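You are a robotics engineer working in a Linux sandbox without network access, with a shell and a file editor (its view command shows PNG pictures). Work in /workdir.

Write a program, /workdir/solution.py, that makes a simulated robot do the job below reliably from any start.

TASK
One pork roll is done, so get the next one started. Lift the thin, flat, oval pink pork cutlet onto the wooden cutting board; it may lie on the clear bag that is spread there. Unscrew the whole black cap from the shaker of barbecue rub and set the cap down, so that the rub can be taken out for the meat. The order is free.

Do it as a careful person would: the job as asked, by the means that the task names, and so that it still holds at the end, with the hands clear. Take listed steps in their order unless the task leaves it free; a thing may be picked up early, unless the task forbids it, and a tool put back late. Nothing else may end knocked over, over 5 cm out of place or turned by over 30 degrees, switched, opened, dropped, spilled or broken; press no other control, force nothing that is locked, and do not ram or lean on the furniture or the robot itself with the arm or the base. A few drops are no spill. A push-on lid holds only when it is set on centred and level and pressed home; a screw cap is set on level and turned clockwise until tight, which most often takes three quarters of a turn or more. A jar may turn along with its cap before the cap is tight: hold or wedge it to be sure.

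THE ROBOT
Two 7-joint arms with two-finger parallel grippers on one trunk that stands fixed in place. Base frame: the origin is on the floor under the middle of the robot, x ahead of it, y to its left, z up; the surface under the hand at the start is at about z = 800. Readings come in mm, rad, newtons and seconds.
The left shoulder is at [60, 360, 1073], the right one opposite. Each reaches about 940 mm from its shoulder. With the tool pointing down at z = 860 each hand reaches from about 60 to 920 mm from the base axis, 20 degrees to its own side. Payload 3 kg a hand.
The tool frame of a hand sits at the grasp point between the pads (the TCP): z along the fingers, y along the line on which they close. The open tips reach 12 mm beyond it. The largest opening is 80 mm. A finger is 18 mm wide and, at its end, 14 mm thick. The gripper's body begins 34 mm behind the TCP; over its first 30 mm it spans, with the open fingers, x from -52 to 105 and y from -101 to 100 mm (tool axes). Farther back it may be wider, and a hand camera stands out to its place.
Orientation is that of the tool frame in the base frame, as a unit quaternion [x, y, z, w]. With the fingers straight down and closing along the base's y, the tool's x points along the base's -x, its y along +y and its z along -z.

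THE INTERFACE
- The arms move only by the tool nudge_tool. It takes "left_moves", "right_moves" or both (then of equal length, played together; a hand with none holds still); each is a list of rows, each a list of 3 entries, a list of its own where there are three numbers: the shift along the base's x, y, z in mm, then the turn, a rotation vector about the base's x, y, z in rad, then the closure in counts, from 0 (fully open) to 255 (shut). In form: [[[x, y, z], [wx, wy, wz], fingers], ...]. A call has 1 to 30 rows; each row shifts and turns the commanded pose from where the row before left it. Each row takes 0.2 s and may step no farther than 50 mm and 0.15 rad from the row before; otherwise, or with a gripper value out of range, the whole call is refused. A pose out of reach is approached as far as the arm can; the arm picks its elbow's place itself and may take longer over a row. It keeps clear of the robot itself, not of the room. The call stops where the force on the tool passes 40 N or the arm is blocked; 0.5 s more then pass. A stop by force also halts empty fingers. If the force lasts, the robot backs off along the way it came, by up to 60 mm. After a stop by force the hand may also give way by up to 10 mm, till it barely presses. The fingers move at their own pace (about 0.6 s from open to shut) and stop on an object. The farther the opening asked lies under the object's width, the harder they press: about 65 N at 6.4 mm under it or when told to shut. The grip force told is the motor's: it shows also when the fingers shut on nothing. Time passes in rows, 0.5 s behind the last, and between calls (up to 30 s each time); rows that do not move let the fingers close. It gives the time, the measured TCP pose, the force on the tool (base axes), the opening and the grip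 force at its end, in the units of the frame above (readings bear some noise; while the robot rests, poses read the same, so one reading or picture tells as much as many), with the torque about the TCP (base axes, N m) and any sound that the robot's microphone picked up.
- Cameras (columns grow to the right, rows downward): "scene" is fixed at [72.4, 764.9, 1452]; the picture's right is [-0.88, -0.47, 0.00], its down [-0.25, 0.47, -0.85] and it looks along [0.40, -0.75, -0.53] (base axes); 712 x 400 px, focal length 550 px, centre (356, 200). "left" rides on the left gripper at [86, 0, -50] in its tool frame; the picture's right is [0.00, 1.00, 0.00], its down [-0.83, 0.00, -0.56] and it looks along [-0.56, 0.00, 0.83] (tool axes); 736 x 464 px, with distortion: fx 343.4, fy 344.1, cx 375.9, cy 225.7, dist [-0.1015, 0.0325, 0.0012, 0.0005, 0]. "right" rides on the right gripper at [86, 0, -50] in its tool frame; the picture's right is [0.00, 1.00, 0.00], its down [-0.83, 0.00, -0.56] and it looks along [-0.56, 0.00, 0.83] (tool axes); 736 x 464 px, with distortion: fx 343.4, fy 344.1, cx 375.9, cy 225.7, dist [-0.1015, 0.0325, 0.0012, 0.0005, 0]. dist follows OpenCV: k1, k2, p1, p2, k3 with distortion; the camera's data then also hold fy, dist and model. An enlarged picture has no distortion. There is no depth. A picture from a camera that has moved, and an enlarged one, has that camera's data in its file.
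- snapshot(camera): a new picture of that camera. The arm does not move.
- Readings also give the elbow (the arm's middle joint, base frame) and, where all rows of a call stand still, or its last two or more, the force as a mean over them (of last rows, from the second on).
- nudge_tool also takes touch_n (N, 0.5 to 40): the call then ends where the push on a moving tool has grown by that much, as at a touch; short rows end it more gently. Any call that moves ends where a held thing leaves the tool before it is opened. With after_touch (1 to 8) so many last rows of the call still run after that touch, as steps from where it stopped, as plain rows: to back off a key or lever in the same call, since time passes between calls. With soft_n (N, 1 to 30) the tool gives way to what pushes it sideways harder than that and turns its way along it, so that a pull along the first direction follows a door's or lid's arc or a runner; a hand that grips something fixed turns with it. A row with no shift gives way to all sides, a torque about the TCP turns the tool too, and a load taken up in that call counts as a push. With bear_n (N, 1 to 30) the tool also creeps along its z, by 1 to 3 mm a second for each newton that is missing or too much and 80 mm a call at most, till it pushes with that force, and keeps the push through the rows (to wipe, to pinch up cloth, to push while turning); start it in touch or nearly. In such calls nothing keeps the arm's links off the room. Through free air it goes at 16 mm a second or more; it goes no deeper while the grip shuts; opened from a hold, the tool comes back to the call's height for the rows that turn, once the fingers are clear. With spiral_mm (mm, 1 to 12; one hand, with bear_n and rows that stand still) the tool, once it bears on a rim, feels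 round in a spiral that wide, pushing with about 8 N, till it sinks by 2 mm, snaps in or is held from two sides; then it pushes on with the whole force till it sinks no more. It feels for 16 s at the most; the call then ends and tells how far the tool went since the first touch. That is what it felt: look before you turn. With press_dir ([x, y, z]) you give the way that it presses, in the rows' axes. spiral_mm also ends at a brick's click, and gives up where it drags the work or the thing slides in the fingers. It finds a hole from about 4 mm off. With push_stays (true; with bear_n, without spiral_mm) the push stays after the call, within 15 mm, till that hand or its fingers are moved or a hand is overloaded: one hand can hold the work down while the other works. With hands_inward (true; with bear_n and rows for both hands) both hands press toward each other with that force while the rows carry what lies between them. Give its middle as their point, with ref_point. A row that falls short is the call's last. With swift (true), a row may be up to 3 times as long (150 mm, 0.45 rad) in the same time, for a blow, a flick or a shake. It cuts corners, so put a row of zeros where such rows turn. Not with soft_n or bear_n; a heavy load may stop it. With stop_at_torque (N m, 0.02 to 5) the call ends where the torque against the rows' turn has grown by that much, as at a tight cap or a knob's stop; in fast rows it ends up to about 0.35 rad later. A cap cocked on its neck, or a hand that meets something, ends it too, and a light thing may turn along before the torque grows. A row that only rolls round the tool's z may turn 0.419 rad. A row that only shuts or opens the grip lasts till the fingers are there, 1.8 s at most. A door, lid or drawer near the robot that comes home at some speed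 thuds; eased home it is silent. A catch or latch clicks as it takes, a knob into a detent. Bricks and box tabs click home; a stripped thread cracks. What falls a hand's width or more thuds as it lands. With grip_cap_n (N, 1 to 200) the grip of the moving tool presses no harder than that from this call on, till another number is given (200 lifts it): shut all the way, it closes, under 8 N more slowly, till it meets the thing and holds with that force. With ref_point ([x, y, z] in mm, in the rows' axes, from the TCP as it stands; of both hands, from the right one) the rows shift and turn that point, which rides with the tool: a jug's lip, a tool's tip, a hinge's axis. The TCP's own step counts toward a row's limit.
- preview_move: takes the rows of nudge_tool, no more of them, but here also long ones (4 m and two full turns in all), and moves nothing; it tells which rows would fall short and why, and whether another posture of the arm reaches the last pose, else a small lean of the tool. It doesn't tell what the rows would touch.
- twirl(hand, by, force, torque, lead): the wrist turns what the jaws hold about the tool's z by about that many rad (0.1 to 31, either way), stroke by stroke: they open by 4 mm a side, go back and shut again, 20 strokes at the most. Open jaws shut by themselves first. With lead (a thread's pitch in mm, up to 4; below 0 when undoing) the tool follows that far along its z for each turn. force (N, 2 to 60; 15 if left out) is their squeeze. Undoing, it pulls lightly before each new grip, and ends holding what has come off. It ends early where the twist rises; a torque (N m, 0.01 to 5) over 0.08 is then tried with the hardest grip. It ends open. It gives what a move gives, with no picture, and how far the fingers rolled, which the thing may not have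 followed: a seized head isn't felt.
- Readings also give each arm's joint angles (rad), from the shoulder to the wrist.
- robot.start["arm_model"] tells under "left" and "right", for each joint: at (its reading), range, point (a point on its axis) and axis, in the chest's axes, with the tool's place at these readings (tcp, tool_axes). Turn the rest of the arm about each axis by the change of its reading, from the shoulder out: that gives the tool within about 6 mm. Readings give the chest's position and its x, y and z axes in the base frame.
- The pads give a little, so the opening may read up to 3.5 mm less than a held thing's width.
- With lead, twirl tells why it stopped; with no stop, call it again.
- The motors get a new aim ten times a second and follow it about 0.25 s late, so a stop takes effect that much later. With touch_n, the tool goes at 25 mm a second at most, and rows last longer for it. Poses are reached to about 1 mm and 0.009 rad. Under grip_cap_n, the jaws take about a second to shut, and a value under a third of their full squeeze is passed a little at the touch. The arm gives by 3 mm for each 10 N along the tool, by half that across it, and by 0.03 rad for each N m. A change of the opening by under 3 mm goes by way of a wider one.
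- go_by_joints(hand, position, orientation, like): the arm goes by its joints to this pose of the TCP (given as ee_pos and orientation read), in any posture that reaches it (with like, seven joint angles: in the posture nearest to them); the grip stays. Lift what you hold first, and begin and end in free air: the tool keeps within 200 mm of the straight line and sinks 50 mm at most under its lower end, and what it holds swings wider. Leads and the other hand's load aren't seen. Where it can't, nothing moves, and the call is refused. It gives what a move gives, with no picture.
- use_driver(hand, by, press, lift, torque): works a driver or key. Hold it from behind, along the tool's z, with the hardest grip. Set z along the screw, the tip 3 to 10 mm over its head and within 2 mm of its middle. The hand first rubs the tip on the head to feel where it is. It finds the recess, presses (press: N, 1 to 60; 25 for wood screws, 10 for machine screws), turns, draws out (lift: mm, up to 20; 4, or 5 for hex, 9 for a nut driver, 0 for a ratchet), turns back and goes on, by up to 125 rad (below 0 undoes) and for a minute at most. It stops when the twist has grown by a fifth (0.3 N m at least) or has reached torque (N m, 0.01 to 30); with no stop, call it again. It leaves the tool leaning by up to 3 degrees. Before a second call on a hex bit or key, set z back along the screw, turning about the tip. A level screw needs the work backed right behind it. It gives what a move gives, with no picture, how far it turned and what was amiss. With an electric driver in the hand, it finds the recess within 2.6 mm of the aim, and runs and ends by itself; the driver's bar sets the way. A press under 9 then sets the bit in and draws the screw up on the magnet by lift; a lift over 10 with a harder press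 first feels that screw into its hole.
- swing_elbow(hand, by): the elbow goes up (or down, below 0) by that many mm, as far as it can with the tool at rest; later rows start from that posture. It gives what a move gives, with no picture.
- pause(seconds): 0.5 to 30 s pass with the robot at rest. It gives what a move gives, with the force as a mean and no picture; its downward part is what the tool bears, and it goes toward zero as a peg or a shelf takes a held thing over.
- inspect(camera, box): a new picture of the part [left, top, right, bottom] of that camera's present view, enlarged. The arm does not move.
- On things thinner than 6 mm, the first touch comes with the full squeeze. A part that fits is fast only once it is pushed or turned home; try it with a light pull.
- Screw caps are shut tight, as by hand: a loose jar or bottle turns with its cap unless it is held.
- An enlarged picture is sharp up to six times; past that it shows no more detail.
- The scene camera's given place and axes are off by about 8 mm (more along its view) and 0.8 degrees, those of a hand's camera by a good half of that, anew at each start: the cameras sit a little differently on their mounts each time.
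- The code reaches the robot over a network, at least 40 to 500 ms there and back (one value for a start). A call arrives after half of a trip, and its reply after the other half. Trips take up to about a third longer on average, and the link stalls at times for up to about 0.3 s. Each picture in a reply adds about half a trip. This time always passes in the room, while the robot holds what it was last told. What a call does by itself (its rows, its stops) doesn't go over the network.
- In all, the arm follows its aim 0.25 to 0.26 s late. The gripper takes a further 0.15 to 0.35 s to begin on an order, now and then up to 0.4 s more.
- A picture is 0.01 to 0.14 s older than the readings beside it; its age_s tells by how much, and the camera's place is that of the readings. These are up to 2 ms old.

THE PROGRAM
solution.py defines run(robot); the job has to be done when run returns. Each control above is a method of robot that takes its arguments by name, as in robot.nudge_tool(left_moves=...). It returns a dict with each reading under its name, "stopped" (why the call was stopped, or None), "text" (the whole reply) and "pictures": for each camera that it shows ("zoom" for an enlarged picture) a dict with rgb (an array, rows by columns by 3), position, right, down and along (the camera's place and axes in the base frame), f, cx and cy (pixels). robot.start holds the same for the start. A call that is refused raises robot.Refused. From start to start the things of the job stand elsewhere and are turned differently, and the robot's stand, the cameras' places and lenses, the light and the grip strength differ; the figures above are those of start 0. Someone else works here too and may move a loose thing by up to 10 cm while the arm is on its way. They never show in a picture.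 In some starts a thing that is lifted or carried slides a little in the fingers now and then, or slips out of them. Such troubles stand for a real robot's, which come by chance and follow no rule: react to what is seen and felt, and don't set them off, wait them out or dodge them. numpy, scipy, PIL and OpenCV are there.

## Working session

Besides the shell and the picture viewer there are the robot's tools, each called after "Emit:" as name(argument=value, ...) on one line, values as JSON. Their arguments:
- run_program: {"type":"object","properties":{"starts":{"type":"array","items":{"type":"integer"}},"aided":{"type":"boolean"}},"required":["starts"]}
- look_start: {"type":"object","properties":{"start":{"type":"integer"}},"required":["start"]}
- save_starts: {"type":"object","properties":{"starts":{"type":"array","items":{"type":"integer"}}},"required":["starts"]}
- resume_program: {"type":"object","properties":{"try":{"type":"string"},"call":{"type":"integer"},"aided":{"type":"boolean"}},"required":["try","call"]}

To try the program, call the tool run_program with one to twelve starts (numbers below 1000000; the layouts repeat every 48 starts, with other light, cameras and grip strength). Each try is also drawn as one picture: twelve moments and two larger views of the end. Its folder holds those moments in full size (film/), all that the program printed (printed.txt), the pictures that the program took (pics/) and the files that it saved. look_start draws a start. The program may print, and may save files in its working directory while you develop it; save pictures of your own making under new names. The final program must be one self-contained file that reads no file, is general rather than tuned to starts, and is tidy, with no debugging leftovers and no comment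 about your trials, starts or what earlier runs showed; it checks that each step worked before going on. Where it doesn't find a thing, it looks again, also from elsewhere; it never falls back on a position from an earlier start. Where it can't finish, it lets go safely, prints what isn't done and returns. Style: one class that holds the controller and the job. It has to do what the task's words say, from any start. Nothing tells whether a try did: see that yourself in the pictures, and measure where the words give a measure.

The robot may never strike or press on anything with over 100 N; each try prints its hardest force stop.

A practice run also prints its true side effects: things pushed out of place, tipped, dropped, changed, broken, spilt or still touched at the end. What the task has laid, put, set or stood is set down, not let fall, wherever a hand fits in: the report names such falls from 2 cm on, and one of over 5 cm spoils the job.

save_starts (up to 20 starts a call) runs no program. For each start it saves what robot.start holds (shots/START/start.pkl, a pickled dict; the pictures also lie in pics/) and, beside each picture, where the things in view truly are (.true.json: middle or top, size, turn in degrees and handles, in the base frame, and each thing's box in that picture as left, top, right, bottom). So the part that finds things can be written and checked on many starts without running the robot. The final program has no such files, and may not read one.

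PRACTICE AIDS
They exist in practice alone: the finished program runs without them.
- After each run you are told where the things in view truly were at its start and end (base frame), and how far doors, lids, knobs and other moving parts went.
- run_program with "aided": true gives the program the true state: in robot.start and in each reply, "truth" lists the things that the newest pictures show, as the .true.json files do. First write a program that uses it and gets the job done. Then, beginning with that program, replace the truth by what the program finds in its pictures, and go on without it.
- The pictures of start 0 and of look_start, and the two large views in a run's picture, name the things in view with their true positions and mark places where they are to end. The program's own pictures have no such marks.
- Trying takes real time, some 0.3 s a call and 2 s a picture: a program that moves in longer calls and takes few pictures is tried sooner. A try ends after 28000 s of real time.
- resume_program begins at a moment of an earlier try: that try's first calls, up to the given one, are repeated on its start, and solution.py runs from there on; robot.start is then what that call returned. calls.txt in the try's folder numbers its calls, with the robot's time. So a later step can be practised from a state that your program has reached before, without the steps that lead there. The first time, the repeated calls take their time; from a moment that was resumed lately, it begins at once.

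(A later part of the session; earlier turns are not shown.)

```bash
cd /workdir && ls && cat build.sh && cat src/debug.py && wc -l src/job.py && sed -n 1,330p src/job.py
```

```text
build.sh
exp
lib.py
mk7.py
mkvar.py
off.py
pics
pv.sh
runs
shots
solution.py
src
start0
t1.py
t2.py
t3.py
t4.py
t5.py
tools_dump.py
tools_lay.py
tools_mont.py
tools_rect.py
tools_set.py
v
#!/bin/bash
cd /workdir; if [ "$1" = final ]; then cp src/job.py solution.py; else cat src/job.py src/debug.py $@ > solution.py; fi; python3 -c "import ast;ast.parse(open('solution.py').read())"


import json as _json, time as _time
np.set_printoptions(precision=1, suppress=True, linewidth=170)
_LOG = []
def _fmt(v):
    if isinstance(v, dict): return {k: _fmt(x) for k, x in v.items() if np.size(x) < 4}
    if isinstance(v, (tuple, list)): return [_fmt(x) for x in v]
    if isinstance(v, np.ndarray): return np.round(v.astype(float), 2 if v.size == 7 else 1).tolist() if v.size < 9 else '..'
    if isinstance(v, (float, np.floating)): return round(float(v), 2)
    return v
def _say(*a):
    with open('trace.txt', 'a') as f: print(*a, file=f)
def _wrap_fn(name):
    f = globals()[name]
    def g(*a, **k):
        r = f(*a, **k); _say('  ', name, '->', _fmt(r)); return r
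    globals()[name] = g
for _n in ('find_cutlet', 'find_board', 'find_shaker', 'fit_cap', 'find_loose_cap'):
    if _n in globals(): _wrap_fn(_n)
def _wrap_m(name):
    f = getattr(PorkPrep, name)
    def g(self, *a, **k):
        _say('>', name); r = f(self, *a, **k); _say('<', name, _fmt(r)); return r
    setattr(PorkPrep, name, g)
for _n in ('plan_carry', 'pinch', 'carry', 'plan_hold', 'hold_shaker', 'unscrew', 'plan_set_down', 'set_cap_down', 'release_shaker', 'let_go', 'holds_cutlet', 'recover_cap'):
    if hasattr(PorkPrep, _n): _wrap_m(_n)
_call = PorkPrep.call
_T = {}; _N = [0]
def _c(self, control, **k):
    r = _call(self, control, **k); s = self.state; _N[0] += 1
    h = k.get('hand') or k.get('camera') or ('left' if 'left_moves' in k else 'right')
    t = r.get('truth') or []
    t = t.get('things', []) if isinstance(t, dict) else t
    for x in t:
        c = x.get('centre')
        if c and 'pickle' not in x['name'] and 'flap' not in x['name'] and x['name'] in _T and np.linalg.norm(np.subtract(c, _T[x['name']]['centre'])) > 1.5: _say('   TRUTH', x['name'], _T[x['name']]['centre'], '->', c, x.get('yaw'), x.get('tilt'), x.get('top_z'))
        if c: _T[x['name']] = x
    if control == 'snapshot':
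        _LOG.append(dict(call=_N[0], hand=h, opening=self.width(h), tcp=s[h + '_ee_pos'], truth={n: _T[n] for n in _T if any(w in n for w in ('cutlet', 'cap', 'shaker', 'board', 'bag'))}))
        _json.dump(_LOG, open('log.json', 'w')); _say(_N[0], 'snap', h)
    elif h in SIDE:
        o = {a: b for a, b in k.items() if not a.endswith('_moves') and a not in ('hand', 'position', 'orientation', 'like')}
        q = np.array(s[h + '_joint angles']); lo, hi = np.array(self.model[h]['range']).T
        _say(_N[0], s['clock'], control[:5], h, s[h + '_ee_pos'], np.degrees(self.angles(h)), 'w', s[h + '_gripper_width'], 'g', s[h + '_grip_force'], 'F', r.get(h + '_mean force') or s[h + '_contact_force'], 'Mz', s[h + '_moment'][2], 'mg', round(np.minimum(q - lo, hi - q).min(), 2), o or '', (r['stopped'] or '')[-60:])
    return r
PorkPrep.call = _c
684 src/job.py
"""Lay the pork cutlet on the cutting board; unscrew the rub shaker's cap and set it down.

Lengths are in mm, angles in rad, places in the base frame. A hand's attitude is a yaw about the
vertical and a pitch: 0 with the fingers straight down, a right angle with the fingers level and
the camera on top. Things are found in the pictures of the two hand cameras.
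"""
import cv2
import numpy as np
from scipy.spatial.transform import Rotation

SIDE = {"left": 1, "right": -1}
OTHER = {"left": "right", "right": "left"}
OPEN = 80.0
NONE = [0.0, 0.0, 0.0]
REACH = (295.0, 795.0)                  # of a hand that points down, from its shoulder
ELBOW_OUT = np.array([0.4, 0.6, 0.2, 2.3, 1.6, 1.3, 0.3])       # left arm with a level hand
MIRROR = np.array([-1, 1, -1, 1, -1, 1, -1])

TABLE = 800.0
HOVER = 1050.0                          # the fingers pass over everything on the table
BOARD_SIZE = np.array([538.0, 386.0])
BOARD_TOP = TABLE + 20
CUTLET_SIZE = np.array([100.0, 150.0])
CARRY = BOARD_TOP + 66                  # the cutlet's drooping rim clears the board
PINCH_OPENING = 55.0
CAP_RADIUS = 27.5
CAP_FOOT = TABLE + 113                  # the cap's lower rim, on the shaker
CAP_GRIP = 22.0                         # the TCP over that rim
HOLD = TABLE + 58                       # where the shaker's body is held
HOLD_PITCH = np.radians(83)
STROKE = 1.1                            # the most that a hand can turn over the holding hand
THREAD_RISE = 0.52                      # of the cap in one stroke

CELL = 2.0                              # the table seen from above, cell by cell
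MAP = np.float32(np.mgrid[100:1100:CELL, -700:900:CELL].transpose(1, 2, 0))

# Places of the left and of the right hand, and their pitch, from which the table is looked over.
STATIONS = [((400, 200, 1250), (400, -200, 1250), 0.38), ((400, 430, 1250), (400, 30, 1250), 0.38)]
FAR_STATIONS = [((600, 450, 1250), (580, 0, 1250), 0.25)]
SPARE_STATIONS = [((480, 80, 1200), (460, -340, 1200), 0.3), ((480, 600, 1200), (480, 150, 1200), 0.3)]


def unit(angle):
    return np.stack([np.cos(angle), np.sin(angle)], -1)


def bearing(vector):
    return np.arctan2(vector[..., 1], vector[..., 0])


def length(vector):
    return np.linalg.norm(vector, axis=-1)


def at(place, height):
    return np.array([place[0], place[1], height], float)


def ramp(value, zero, one):
    return np.clip((value - zero) / (one - zero), 0.0, 1.0)


def attitude(yaw, pitch):
    return Rotation.from_euler("ZY", [yaw, pitch + np.pi])


def box_gap(points, centre, yaw, low, high):
    """Distance of points from a turned rectangle, below 0 inside it."""
    local = (points - centre) @ np.array([unit(yaw), unit(yaw + np.pi / 2)]).T
    beyond = np.maximum(np.array(low) - local, local - np.array(high))
    return length(np.maximum(beyond, 0)) + np.minimum(beyond.max(-1), 0)


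def hand_gap(points, place, yaw):
    """Distance, seen from above, of points from a hand that points down at a place."""
    return np.minimum(box_gap(points, place, yaw, (-32, -102), (32, 102)),
                      box_gap(points, place, yaw, (-112, -45), (55, 60)))


def disc(width):
    return cv2.getStructuringElement(cv2.MORPH_ELLIPSE, (int(width / CELL) | 1,) * 2)


def room(free):
    """Distance from each cell of the map to the nearest one that is not free."""
    return CELL * cv2.distanceTransform(np.uint8(free), cv2.DIST_L2, 5)


def read(cells, places):
    index = np.clip(np.round((places - MAP[0, 0]) / CELL).astype(int), 0, np.array(cells.shape) - 1)
    return cells[index[..., 0], index[..., 1]]


def sample(view, places, height):
    """The colours that a view shows at places of a given height, and which of them it sees."""
    shape = places.shape[:-1]
    points = np.concatenate([places, np.broadcast_to(height, shape)[..., None]], -1)
    rays = np.float32(points - view["position"]) @ np.float32([view["right"], view["down"], view["along"]]).T
    depth = np.maximum(rays[..., 2], 1)
    x, y = rays[..., 0] / depth, rays[..., 1] / depth
    k1, k2, p1, p2 = np.float32(view["dist"][:4])
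    r2 = np.minimum(x * x + y * y, 4)
    gain = 1 + k1 * r2 + k2 * r2 * r2
    u = view["cx"] + view["f"] * (x * gain + 2 * p1 * x * y + p2 * (r2 + 2 * x * x))
    v = view["cy"] + view["fy"] * (y * gain + 2 * p2 * x * y + p1 * (r2 + 2 * y * y))
    rows, columns = view["colour"].shape[:2]
    half_gap = view["opening"] / 200
    fingers = (y > 0.24) & (abs(x) > half_gap - 0.12) & (abs(x) < half_gap + 1.3 * y)
    seen = (depth > 1) & (u > 0) & (u < columns - 1) & (v > 0) & (v < rows - 1) & ~fingers
    colour = cv2.remap(view["colour"], np.float32(u).reshape(shape[0], -1), np.float32(v).reshape(shape[0], -1),
                       cv2.INTER_LINEAR, borderMode=cv2.BORDER_REPLICATE)
    return colour.reshape(*shape, 3), seen


def share(views, height, test):
    """For each cell of the map, the share of the views that see it in which its colour passes a test."""
    passed, count = 0.0, 1e-6
    for view in views:
        colour, seen = sample(view, MAP, height)
        passed, count = passed + test(cv2.GaussianBlur(colour, (0, 0), 0.8)) * seen, count + seen
    return np.float32(passed / count)


def pinkness(colour):
    """Near 0 for grey, white, wood and any mix of them."""
    return (0.47 * colour[..., 0] + 0.37 * colour[..., 2]) / colour[..., 1] - 0.87


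def is_table(colour):
    light = colour.mean(-1)
    return (abs(light - 1.05) < 0.35) & (np.ptp(colour, axis=-1) < 0.085 * light)


def is_black(colour):
    """Black plastic, also where it has a bluish sheen."""
    red, green, blue = np.moveaxis(colour, -1, 0)
    return (np.ptp(colour, axis=-1) < 0.22) & ((green < 0.62) | (green < 0.9) & (blue > 1.08 * green))


def is_wood(colour):
    red, green, blue = np.moveaxis(colour, -1, 0)
    return (red > 1.55 * blue) & (green > 0.6 * red) & (green > 0.6)


def is_wood_or_bag(colour):
    red, green, blue = np.moveaxis(colour, -1, 0)
    glare = colour.min(-1) > 1.5
    return glare | (abs(pinkness(colour) - 0.012) < 0.045) & (red > 0.97 * blue) & (red > 0.95) & (green > 0.55 * red)


def things_on(bare, shaker):
    """Points of the things around the shaker, and of what was not seen."""
    taken = cv2.morphologyEx(np.uint8(~bare), cv2.MORPH_OPEN, disc(10)) > 0
    taken &= (length(MAP - shaker) > 50) & (MAP[..., 0] > shaker[0] - 20)
    return MAP[::3, ::3][taken[::3, ::3]]


def find_cutlet(views, board):
    """The pale pink patch that is most like the cutlet: its middle, long axis and outline."""
    best = None
    for view in views:
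        height = np.where(board["inside"] > 0, BOARD_TOP, TABLE) + 8
        colour, seen = sample(view, MAP, height)
        colour = cv2.GaussianBlur(colour, (0, 0), 0.8)
        pink = pinkness(colour)
        for level in (0.025, 0.045, 0.06, 0.075):
            mask = cv2.morphologyEx(np.uint8(seen & (pink > level) & (colour[..., 1] > 0.85)), cv2.MORPH_CLOSE, disc(8))
            mask = cv2.morphologyEx(mask, cv2.MORPH_OPEN, disc(6))
            for contour in cv2.findContours(mask, cv2.RETR_EXTERNAL, cv2.CHAIN_APPROX_SIMPLE)[0]:
                area = cv2.contourArea(contour)
                if not 3500 < area * CELL ** 2 < 16000:
                    continue
                patch = cv2.drawContours(np.zeros_like(mask), [contour], 0, 1, -1)
                whole = seen[cv2.dilate(patch, disc(10)) > patch].mean()
                patch = patch > 0
                spread, axes = np.linalg.eigh(np.cov(MAP[patch].T))
                score = (np.exp(-np.sum(np.log(4 * np.sqrt(spread) / CUTLET_SIZE) ** 2) / 0.5)
                         * ramp(area / cv2.contourArea(cv2.convexHull(contour)), 0.65, 0.95) * ramp(whole, 0.75, 1.0)
                         * ramp(np.percentile(pink[patch], 85), 0.19, 0.15) * ramp(np.percentile(pink[patch], 85), 0.055, 0.07))
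                if score > (best["score"] if best else 0.3):
                    best = dict(score=score, place=MAP[patch].mean(0).astype(float), axis=bearing(axes[:, 1]), patch=patch)
    return best


def find_board(views):
    """The board's rectangle, fitted to the edges of the wood, and the free room on it."""
    wood = share(views, BOARD_TOP, is_wood)[::2, ::2]
    cells = 2 * CELL * np.mgrid[-90:91, -90:91].transpose(1, 2, 0)
    best = (0.0, None, None)
    for yaw in np.radians(np.arange(-90, 90, 2)):
        gap = box_gap(cells, 0, yaw, -BOARD_SIZE / 2, BOARD_SIZE / 2)
        edges = -np.sign(gap) * (abs(gap) < 16)
        pattern = edges / (edges > 0).sum() + 0.5 * (gap < 0) / (gap < 0).sum()
        fit = cv2.filter2D(wood, -1, np.float32(pattern), borderType=cv2.BORDER_CONSTANT)
        if fit.max() > best[0]:
            best = (fit.max(), MAP[::2, ::2].reshape(-1, 2)[fit.argmax()], yaw)
    score, middle, yaw = best
    if score < 0.2:
        return None
    inside = -box_gap(MAP, middle, yaw, -BOARD_SIZE / 2, BOARD_SIZE / 2)
    taken = cv2.morphologyEx(np.uint8(share(views, BOARD_TOP, is_wood_or_bag) < 0.5), cv2.MORPH_OPEN, disc(10))
    return dict(score=score, middle=middle, yaw=yaw, inside=inside, room=np.minimum(room(taken == 0), inside))


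def find_shaker(views):
    """The place where the views show a black wall over a tan shoulder and a foot of orange rub."""
    places = MAP[20:320:2, 50:-50:2]
    front = np.linspace(-1.05, 1.05, 7)
    sharp, tolerant = 0.0, 0.0
    for view in views:
        facing = bearing(np.float32(view["position"][:2]) - places)[..., None]

        def ring(radius, angles, height):
            return sample(view, places[..., None, :] + radius * unit(facing + np.float32(angles)), height)

        wall, wall_seen = ring(CAP_RADIUS, front, CAP_FOOT + 11)
        top, _ = ring(CAP_RADIUS - 8, front + np.pi, CAP_FOOT + 23)
        shoulder, _ = ring(CAP_RADIUS, front, CAP_FOOT - 10)
        foot, foot_seen = ring(CAP_RADIUS - 2, front, TABLE + 10)
        beside, _ = ring(CAP_RADIUS + 10, [-1.5, -0.8, 0.0, 0.8, 1.5], TABLE)
        score = ((ramp(wall.mean(-1), 0.65, 0.4) * wall_seen).mean(-1) * ramp(top[..., 0], 1.1, 0.8).mean(-1)
                 * (ramp(shoulder[..., 0], 0.6, 0.9) * ramp(shoulder[..., 0] / shoulder[..., 2], 1.0, 1.15)).mean(-1)
                 * (ramp(foot[..., 0] / foot[..., 2], 1.2, 1.5) * ramp(foot[..., 0], 0.6, 0.9) * foot_seen).mean(-1)
                 * ramp(beside[..., 0] / beside[..., 2], 1.5, 1.2).mean(-1) ** 2)
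        sharp = sharp + cv2.GaussianBlur(np.float32(score), (0, 0), 1.5)
        tolerant = tolerant + cv2.dilate(np.float32(score), disc(14))
    index = (tolerant + sharp).argmax()
    return places.reshape(-1, 2)[index].astype(float) if tolerant.flat[index] > 0.35 else None


def fit_cap(view, place, foot=CAP_FOOT):
    """The middle of the cap near a place, from the near half of its lower rim; None if it is not there."""
    normals = unit(bearing(view["position"][:2] - place) + np.linspace(-1.48, 1.48, 35))
    for reach, step, gap in ((30, 1.5, 2.0), (2.5, 0.25, 0.8)):
        places = place + np.mgrid[-reach:reach + step:step, -reach:reach + step:step].reshape(2, -1).T
        inner, seen = sample(view, places[:, None] + (CAP_RADIUS - gap) * normals, foot)
        outer, _ = sample(view, places[:, None] + (CAP_RADIUS + gap) * normals, foot)
        inner, outer = inner.mean(-1), outer.mean(-1)
        score = (ramp(outer / inner, 1.1, 1.8) * ramp(inner, 0.8, 0.5) * seen).mean(-1)
        sharpness = np.clip(outer - inner, 0, 0.6).mean(-1)
        index = (score + sharpness).argmax()
        place = places[index]
    return place if score[index] > 0.55 else None


def find_loose_cap(views, near, within):
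    """The middle of a dark patch of the cap's size that lies by itself, within some distance of a place."""
    dark = share(views, TABLE + 14, is_black)
    distance = CELL * length(np.mgrid[-28:29, -28:29].T)
    inner, outer = distance < CAP_RADIUS, (distance > 42) & (distance < 55)
    fit = cv2.filter2D(dark, -1, np.float32(inner / inner.sum() - outer / outer.sum()))
    fit = cv2.GaussianBlur(fit, (0, 0), 1.5) * (length(MAP - near) < within)
    return MAP.reshape(-1, 2)[fit.argmax()].astype(float) if fit.max() > 0.5 else None


class PorkPrep:
    """Drives the two arms through the job. A step that cannot be finished raises RuntimeError."""

    def __init__(self, robot):
        self.robot = robot
        self.state = dict(robot.start)
        self.model = robot.start["arm_model"]
        self.opening = {hand: OPEN for hand in SIDE}
        self.upright = {hand: robot.start[hand + "_joint angles"] for hand in SIDE}
        self.cast = {}
        self.meat_places = []

    # Readings and moves

    def call(self, control, **arguments):
        reply = getattr(self.robot, control)(**arguments)
        self.state.update(reply)
        return reply

    def position(self, hand):
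        return np.array(self.state[hand + "_ee_pos"], float)

    def width(self, hand):
        return self.state[hand + "_gripper_width"]

    def shoulder(self, hand):
        return np.add(self.model[hand]["point"][0], self.state["chest position"])[:2]

    def reaches(self, hand, place):
        distance = length(place - self.shoulder(hand))
        return (distance > REACH[0]) & (distance < REACH[1])

    def twist(self, hand, place, yaw):
        """How far the wrist is from the middle of its range at this yaw."""
        middle = bearing(np.asarray(place)[:2] - self.shoulder(hand)) - SIDE[hand] * np.pi / 4
        return (yaw - middle + np.pi) % (2 * np.pi) - np.pi

    def angles(self, hand):
        """The hand's yaw and pitch."""
        _, closing, fingers = Rotation.from_quat(self.state[hand + "_orientation"]).as_matrix().T
        yaw = bearing(closing) - np.pi / 2
        return yaw, np.arctan2(-fingers[:2] @ unit(yaw), -fingers[2])

    def row(self, hand, shift=NONE, turn=NONE):
        return [[float(v) for v in shift], [float(v) for v in turn], round(255 * (1 - self.opening[hand] / OPEN))]

    def play(self, hand, rows, **options):
        """Runs rows; gives the reason if they were stopped."""
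        for first in range(0, len(rows), 30):
            stopped = self.call("nudge_tool", **{hand + "_moves": rows[first:first + 30]}, **options)["stopped"]
            if stopped:
                return stopped
        return None

    def grip(self, hand, opening, rows=1, **options):
        self.opening[hand] = opening
        return self.play(hand, [self.row(hand)] * rows, **options)

    def move(self, hand, goal, yaw=None, pitch=0.0, step=45.0, **options):
        """Goes straight to a goal, turning to an attitude if one is given; gives the reason if stopped."""
        start = self.position(hand)
        first = last = np.array(self.angles(hand))
        if yaw is not None:
            swing = bearing(goal[:2] - self.shoulder(hand)) - bearing(start[:2] - self.shoulder(hand))
            last = np.array([first[0] + swing + self.twist(hand, goal, yaw) - self.twist(hand, start, first[0]), pitch])
        count = int(max(length(goal - start) / step, length(last - first) / 0.13)) + 1
        poses = [attitude(*angles) for angles in np.linspace(first, last, count + 1)]
        if yaw is not None:
            poses[0] = Rotation.from_quat(self.state[hand + "_orientation"])
        turns = [(after * before.inv()).as_rotvec() for before, after in zip(poses, poses[1:])]
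        return self.play(hand, [self.row(hand, (goal - start) / count, turn) for turn in turns], **options)

    def go(self, hand, goal, yaw=None, pitch=0.0, **options):
        """A move through free air, which has to arrive."""
        goal = np.array(goal, float)
```

```bash
cd /workdir && sed -n 330,900p src/job.py
```

```text
        goal = np.array(goal, float)
        stopped = self.move(hand, goal, yaw, pitch, **options)
        if not stopped and length(self.position(hand) - goal) > 4:
            stopped = self.move(hand, goal, yaw, pitch, **options)
        if stopped or length(self.position(hand) - goal) > 10:
            raise RuntimeError(f"the {hand} hand did not get to {goal.round()} ({stopped or 'out of reach'})")

    def rise(self, hand, height=HOVER):
        if self.position(hand)[2] < height - 5:
            self.go(hand, at(self.position(hand), height))

    def swing(self, hand, goal, yaw, pitch, joints):
        """Changes the arm's posture, high over the table."""
        self.call("go_by_joints", hand=hand, position=[float(v) for v in goal],
                  orientation=attitude(yaw, pitch).as_quat().tolist(), like=[float(v) for v in joints])

    def park(self, hand):
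        """Takes the hand up and out to its own side, pointing down."""
        self.rise(hand)
        goal = (400, 520 * SIDE[hand], 1220)
        if self.angles(hand)[1] > 1:
            self.swing(hand, goal, 0.0, 0.0, self.upright[hand])
        else:
            self.go(hand, goal, 0.0)

    def pull(self, hand):
        """The steady upward force with which the hand pulls on what it holds."""
        return -self.state[hand + "_mean force"][2]

    # The arm's model

    def chain(self, hand, joints):
        """The TCP, the tool's axes, and each joint's place and axis at given joint angles."""
        model = self.model[hand]
        turns = Rotation.from_rotvec(np.array(model["axis"]) * (joints - model["at"])[:, None]).as_matrix()
        rotation, shift, points, axes = np.eye(3), np.array(self.state["chest position"]), [], []
        for turn, point, axis in zip(turns, np.array(model["point"]), np.array(model["axis"])):
            points.append(rotation @ point + shift)
            axes.append(rotation @ axis)
            shift = shift + rotation @ (point - turn @ point)
            rotation = rotation @ turn
        return rotation @ model["tcp"] + shift, rotation @ np.array(model["tool_axes"]).T, np.array(points), np.array(axes)

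    def posture(self, hand, goal, yaw, pitch, joints):
        """Joint angles near the given ones for a pose, and their margin to the limits (0 if there are none)."""
        low, high = np.array(self.model[hand]["range"]).T
        wanted = attitude(yaw, pitch).as_matrix()
        for _ in range(60):
            tcp, rotation, points, axes = self.chain(hand, joints)
            error = np.r_[(goal - tcp) / 300, Rotation.from_matrix(wanted @ rotation.T).as_rotvec()]
            if length(error) < 2e-3:
                return joints, np.minimum(joints - low, high - joints).min()
            jacobian = np.vstack([np.cross(axes, tcp - points).T / 300, axes.T])
            change = jacobian.T @ np.linalg.solve(jacobian @ jacobian.T + 1e-3 * np.eye(6), error)
            joints = np.clip(joints + change * min(1, 0.5 / abs(change).max()), low, high)
        return joints, 0.0

    # Looking

    def look(self, hand):
        """A picture from a hand's camera, its colours scaled so that the table reads 1, 1, 1."""
        view = dict(self.call("snapshot", camera=hand)["pictures"][hand], opening=self.width(hand))
        view["position"] = np.array(view["position"], float)
        view["colour"] = cv2.GaussianBlur(np.float32(view["rgb"]) + 2, (0, 0), 0.7)
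        colour, seen = sample(view, MAP[70:260:3, ::3], TABLE)
        light = colour[seen].mean(-1)
        tint = colour[seen] / light[:, None]
        grey = (light > 50) & (light < 205)
        if hand not in self.cast:
            self.cast[hand] = np.median(tint[grey & (np.ptp(tint, axis=1) < 0.25)], 0)
        grey &= abs(tint - self.cast[hand]).max(1) < 0.035
        view["colour"] /= np.float32(self.cast[hand] * (np.median(light[grey]) if grey.sum() > 50 else 120))
        return view

    def survey(self, stations):
        """Pictures of the table from both hands at each of the stations."""
        views = []
        for hand in SIDE:
            self.rise(hand)
        for left, right, pitch in stations:
            goals = {"left": left, "right": right}
            for hand in sorted(SIDE, key=lambda h: SIDE[h] * (self.position(h)[1] - goals[h][1])):
                self.go(hand, goals[hand], 0.0, pitch)
            views += [self.look(hand) for hand in SIDE]
        return views

    def search(self, name, find, views):
        """Finds a thing in the views, adding views from elsewhere until it shows."""
        found = find(views)
        for station in SPARE_STATIONS + STATIONS + FAR_STATIONS:
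            if found is not None:
                break
            views += self.survey([station])
            found = find(views[-4:])
        if found is None:
            raise RuntimeError(f"the {name} was not found")
        return found

    # The cutlet

    def move_cutlet(self):
        views = self.survey(STATIONS + FAR_STATIONS)
        board = self.search("cutting board", find_board, views)
        shaker = find_shaker(views)
        cutlet = self.search("cutlet", lambda some: find_cutlet(some, board), views)
        for _ in range(8):
            if board["inside"][cutlet["patch"]].min() > 5:
                return
            self.meat_places.append(cutlet["place"])
            hand, spot, yaw, height = self.plan_carry(cutlet, board, shaker)
            self.park(OTHER[hand])
            self.go(hand, at(cutlet["place"], HOVER), yaw)
            views = [self.look(hand)]
            nearby = find_shaker(views)
            if nearby is not None and (shaker is None or length(nearby - shaker) > 15):
                shaker = nearby
                continue
            if self.pinch(hand, cutlet["place"], board):
                self.carry(hand, spot, height)
            self.grip(hand, PINCH_OPENING)
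            self.rise(hand)
            self.grip(hand, OPEN)
            cutlet = self.search("cutlet", lambda some: find_cutlet(some, board), [self.look(hand)])
        if board["inside"][cutlet["patch"]].min() <= 5:
            raise RuntimeError("it could not be picked up and carried")

    def plan_carry(self, cutlet, board, shaker):
        """The hand, a free spot on the board, a yaw that keeps the hand off the shaker, and the height to carry at."""
        plans = []
        for hand in SIDE:
            distance = length(MAP - self.shoulder(hand))
            merit = np.minimum(board["room"], 110) - 0.15 * distance - 1000 * ~self.reaches(hand, MAP)
            spot = MAP.reshape(-1, 2)[merit.argmax()].astype(float)
            if read(board["room"], spot) < 55 or not self.reaches(hand, cutlet["place"]):
                continue
            way = np.linspace(cutlet["place"], spot, 30)
            for turn in np.radians(np.arange(0, 360, 10)):
                yaw = cutlet["axis"] + turn
                twist = max(abs(self.twist(hand, place, yaw)) for place in (way[0], way[-1]))
                gaps = np.full(len(way), 100.0) if shaker is None else hand_gap(shaker, way, yaw) - CAP_RADIUS
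                if twist < 2.6 and gaps[0] > 12:
                    cost = (60 * abs(np.sin(turn)) + 4 * max(0, 35 - gaps[0]) + 150 * (gaps.min() < 12) + 5 * twist
                            - merit.max())
                    plans.append((cost, hand, spot, yaw, CARRY if gaps.min() >= 12 else HOVER))
        if not plans:
            raise RuntimeError("no hand can take it to a free place on the board")
        return min(plans, key=lambda plan: plan[0])[1:]

    def pinch(self, hand, place, board):
        """Presses on the cutlet's middle, gathers a fold and lifts it; tells whether it came along."""
        for height in (TABLE + 200, TABLE + 135):
            self.go(hand, at(place, height))
            cutlet = find_cutlet([self.look(hand)], board)
            if cutlet is None or length(cutlet["place"] - place) > 20:
                return False
            place = cutlet["place"]
        self.opening[hand] = PINCH_OPENING
        base = BOARD_TOP if read(board["inside"], place) > -45 else TABLE
        self.go(hand, at(place, base + 42), step=30)
        self.move(hand, at(place, TABLE + 10), step=5, touch_n=3)
        self.grip(hand, PINCH_OPENING, 3, bear_n=30)
        for _ in range(3):
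            self.grip(hand, 0, 4, bear_n=30, grip_cap_n=25)
            if self.width(hand) < 1.6:
                break
        if not self.move(hand, at(place, CARRY + 10), step=10) and self.holds_cutlet(hand, cutlet):
            return True
        self.move(hand, at(place, base + 26), step=8, touch_n=3)
        return False

    def holds_cutlet(self, hand, cutlet):
        """Lifted toward the camera, the cutlet shows well beyond the outline that it had on the table."""
        pink = share([self.look(hand)], TABLE + 8, lambda colour: (pinkness(colour) > 0.025) & (colour[..., 0] > 0.8))
        beyond = room(~cutlet["patch"])
        area = pink[(beyond > 12) & (beyond < 45)].sum() * CELL ** 2
        _say('   beyond', area)
        return area > 800

    def carry(self, hand, spot, height):
        """Takes the cutlet over the spot and lowers it until it lies; ends early if it slips out."""
        here = self.position(hand)
        for goal in (at(here, height), at(spot, height), at(spot, CARRY)):
            if length(goal - self.position(hand)) > 5 and self.move(hand, goal, step=25):
                return
        self.move(hand, at(spot, BOARD_TOP + 20), step=5, touch_n=4)

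    # The cap

    def remove_cap(self):
        for _ in range(5):
            views = self.survey(STATIONS)
            shaker = self.search("shaker", find_shaker, views)
            bare = share(views, TABLE, is_table) > 0.3
            holder, heading, joints = self.plan_hold(shaker, bare)
            turner = OTHER[holder]
            shaker = self.hold_shaker(holder, shaker, heading, joints)
            if shaker is not None:
                break
            self.release_shaker(holder)
        else:
            raise RuntimeError("the shaker could not be taken hold of")
        spot, yaw = self.plan_set_down(turner, shaker, heading, bare)
        self.unscrew(turner, shaker, heading)
        self.set_cap_down(turner, spot, yaw)
        self.park(turner)
        self.release_shaker(holder)

    def hold_place(self, shaker, heading, back=0.0, height=HOLD):
        """The holding hand's TCP; the heading points from the shaker to its wrist."""
        return at(shaker + (back + 3) * unit(heading), height)

    def plan_hold(self, shaker, bare):
        """The hand that holds the shaker, and from where: over bare table, with room in both arms' joints."""
        points = things_on(bare, shaker)
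        plans = []
        for holder, side in SIDE.items():
            turner = OTHER[holder]
            for heading in side * np.radians(np.arange(25, 125, 7.5)):
                if not self.reaches(turner, shaker) or abs(self.twist(turner, shaker, heading)) > 2.2:
                    continue
                seed = ELBOW_OUT if side > 0 else ELBOW_OUT * MIRROR
                low, margin = self.posture(holder, self.hold_place(shaker, heading), heading, HOLD_PITCH, seed)
                high, spare = self.posture(holder, self.hold_place(shaker, heading, 150, HOVER), heading, HOLD_PITCH, low)
                wrist = self.chain(holder, low)[2][4]
                if min(margin, spare) < 0.08 or wrist[2] < TABLE + 75:
                    continue
                gap = min(box_gap(points, shaker, heading, (0, -55), (290, 55)).min(),
                          box_gap(points, shaker, heading, (35, -102), (150, 102)).min(),
                          length(points - wrist[:2] - 25 * unit(heading)).min() - 80)
                plans.append((min(gap, 30) + 100 * min(margin, spare, 0.5), holder, heading, high, gap, margin, spare))
        if not plans:
            raise RuntimeError("the two hands cannot both reach the shaker")
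        return max(plans, key=lambda plan: plan[0])[1:4]

    def hold_shaker(self, holder, shaker, heading, joints):
        """Grips the shaker from the side while the other hand watches; gives its place, or None if it has moved."""
        turner = OTHER[holder]
        self.park(turner)
        self.swing(holder, self.hold_place(shaker, heading, 150, HOVER), heading, HOLD_PITCH, joints)
        # Seen from opposite sides, the errors of the camera's mount cancel.
        middle = heading - np.clip(self.twist(turner, shaker, heading), -3, 3) + np.clip(self.twist(turner, shaker, heading), -1, 1)
        sightings = []
        for yaw in (middle - np.pi / 2, middle + np.pi / 2, heading):
            self.go(turner, at(shaker, HOVER), yaw)
            sightings.append(fit_cap(self.look(turner), shaker))
        if any(place is None or length(place - sightings[0]) > 28 for place in sightings):
            return None
        shaker = (sightings[0] + sightings[1]) / 2
        error = sightings[2] - shaker
        for back, height, options in ((70, HOLD + 110, {}), (45, HOLD + 25, {"step": 25}), (45, HOLD, {"touch_n": 6}),
                                      (0, HOLD, {"touch_n": 6})):
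            if self.move(holder, self.hold_place(shaker, heading, back, height), heading, HOLD_PITCH, **options):
                return None
            place = fit_cap(self.look(turner), shaker + error)
            if place is None or length(place - error - shaker) > 5:
                return None
        self.grip(holder, 0, grip_cap_n=200)
        place = fit_cap(self.look(turner), shaker + error)
        if place is None or abs(self.width(holder) - 2 * CAP_RADIUS) > 7:
            return None
        return place - error

    def unscrew(self, turner, shaker, heading):
        """Turns the cap stroke by stroke until a light pull meets nothing, and lifts it off the neck."""
        self.go(turner, at(shaker, CAP_FOOT + 70), heading - STROKE / 2, step=25)
        self.go(turner, at(shaker, CAP_FOOT + CAP_GRIP), step=10, touch_n=8)
        for _ in range(16):
            self.grip(turner, 0, grip_cap_n=200)
            if abs(self.width(turner) - 2 * CAP_RADIUS) > 7:
                raise RuntimeError("the fingers did not close on the cap")
            self.play(turner, [self.row(turner, (0, 0, THREAD_RISE / 4), (0, 0, STROKE / 4))] * 4)
            seated = self.position(turner)
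            self.play(turner, [self.row(turner, (0, 0, 3))] + [self.row(turner)] * 3)
            if self.pull(turner) > 2.2:
                self.play(turner, [self.row(turner, (0, 0, -3))])
            elif self.move(turner, seated + (0, 0, 28), step=5, touch_n=6):
                self.move(turner, seated)
            else:
                return
            self.grip(turner, 70)
            self.play(turner, [self.row(turner, turn=(0, 0, -STROKE / 4))] * 4)
        raise RuntimeError("the cap did not come free")

    def plan_set_down(self, turner, shaker, heading, bare):
        """A spot of bare table for the cap, and a yaw that keeps the hand off the shaker and its holder."""
        clear = room(bare)
        things = things_on(bare, shaker)
        holder = shaker + np.mgrid[35:300:20, -100:101:20].reshape(2, -1).T @ np.array([unit(heading), unit(heading + np.pi / 2)])
        fingers = shaker + 55 * unit(np.linspace(0, 2 * np.pi, 16))
        obstacles = np.vstack([holder, fingers])
        nearest = min(place[0] for place in [shaker] + self.meat_places)        # the table surely comes this near
        plans = []
        for angle in np.radians(np.arange(0, 360, 15)):
            for distance in (130, 160, 190, 220):
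                spot = shaker + distance * unit(angle)
                if not self.reaches(turner, spot) or read(clear, spot) < 40 or spot[0] < nearest - 1:
                    continue
                meat = min([length(spot - place) for place in self.meat_places], default=200)
                merit = min(read(clear, spot), 90) + 0.5 * min(meat, 110) + min(spot[0] - nearest, 50) - 0.25 * distance
                for yaw in heading + np.radians([0, -30, 30, -60, 60]):
                    if abs(self.twist(turner, spot, yaw)) < 2.6 and hand_gap(obstacles, spot, yaw).min() > 12:
                        gap = hand_gap(things, spot, yaw).min()
                        plans.append((merit + min(gap, 25) - 10 * abs(yaw - heading), spot, yaw))
        if not plans:
            raise RuntimeError("there is no free place to set the cap down")
        return max(plans, key=lambda plan: plan[0])[1:]

    def set_cap_down(self, turner, spot, yaw):
        height = self.position(turner)[2] + 20
        self.go(turner, at(self.position(turner), height))
        self.go(turner, at(spot, height), yaw, step=25)
        self.go(turner, at(spot, TABLE + CAP_GRIP + 22), step=25)
        self.move(turner, at(spot, TABLE + 12), step=4, touch_n=3)
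        self.grip(turner, OPEN)
        self.rise(turner)
        if find_loose_cap([self.look(turner)], spot, 30) is None:
            raise RuntimeError("the cap is not seen where it was set down")

    def release_shaker(self, holder):
        """Opens the level hand, draws it back and up, and parks it."""
        self.grip(holder, OPEN)
        back = at(unit(self.angles(holder)[0]), 0)
        if self.position(holder)[2] < HOLD + 60:
            self.go(holder, self.position(holder) + 45 * back + (0, 0, 8), step=15)
            self.go(holder, at(self.position(holder) + 70 * back, HOVER), step=30)
        self.park(holder)

    # The job

    def let_go(self):
        """Sets down what a hand still carries, opens both hands and takes them clear."""
        for hand in sorted(SIDE, key=lambda h: self.angles(h)[1]):
            try:
                if self.angles(hand)[1] > 1:
                    self.release_shaker(hand)
                    continue
                if self.opening[hand] == 0:
                    self.move(hand, at(self.position(hand), TABLE + 14), step=5, touch_n=3)
                self.grip(hand, OPEN)
                self.park(hand)
            except (RuntimeError, self.robot.Refused) as trouble:
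                print(f"The {hand} hand is not clear: {trouble}.")

    def work(self):
        for step, name in ((self.move_cutlet, "laying the cutlet on the board"), (self.remove_cap, "taking the cap off")):
            try:
                step()
                print(f"Done: {name}.")
            except (RuntimeError, self.robot.Refused) as trouble:
                print(f"Not done: {name}; {trouble}.")
                self.let_go()


def run(robot):
    PorkPrep(robot).work()
```

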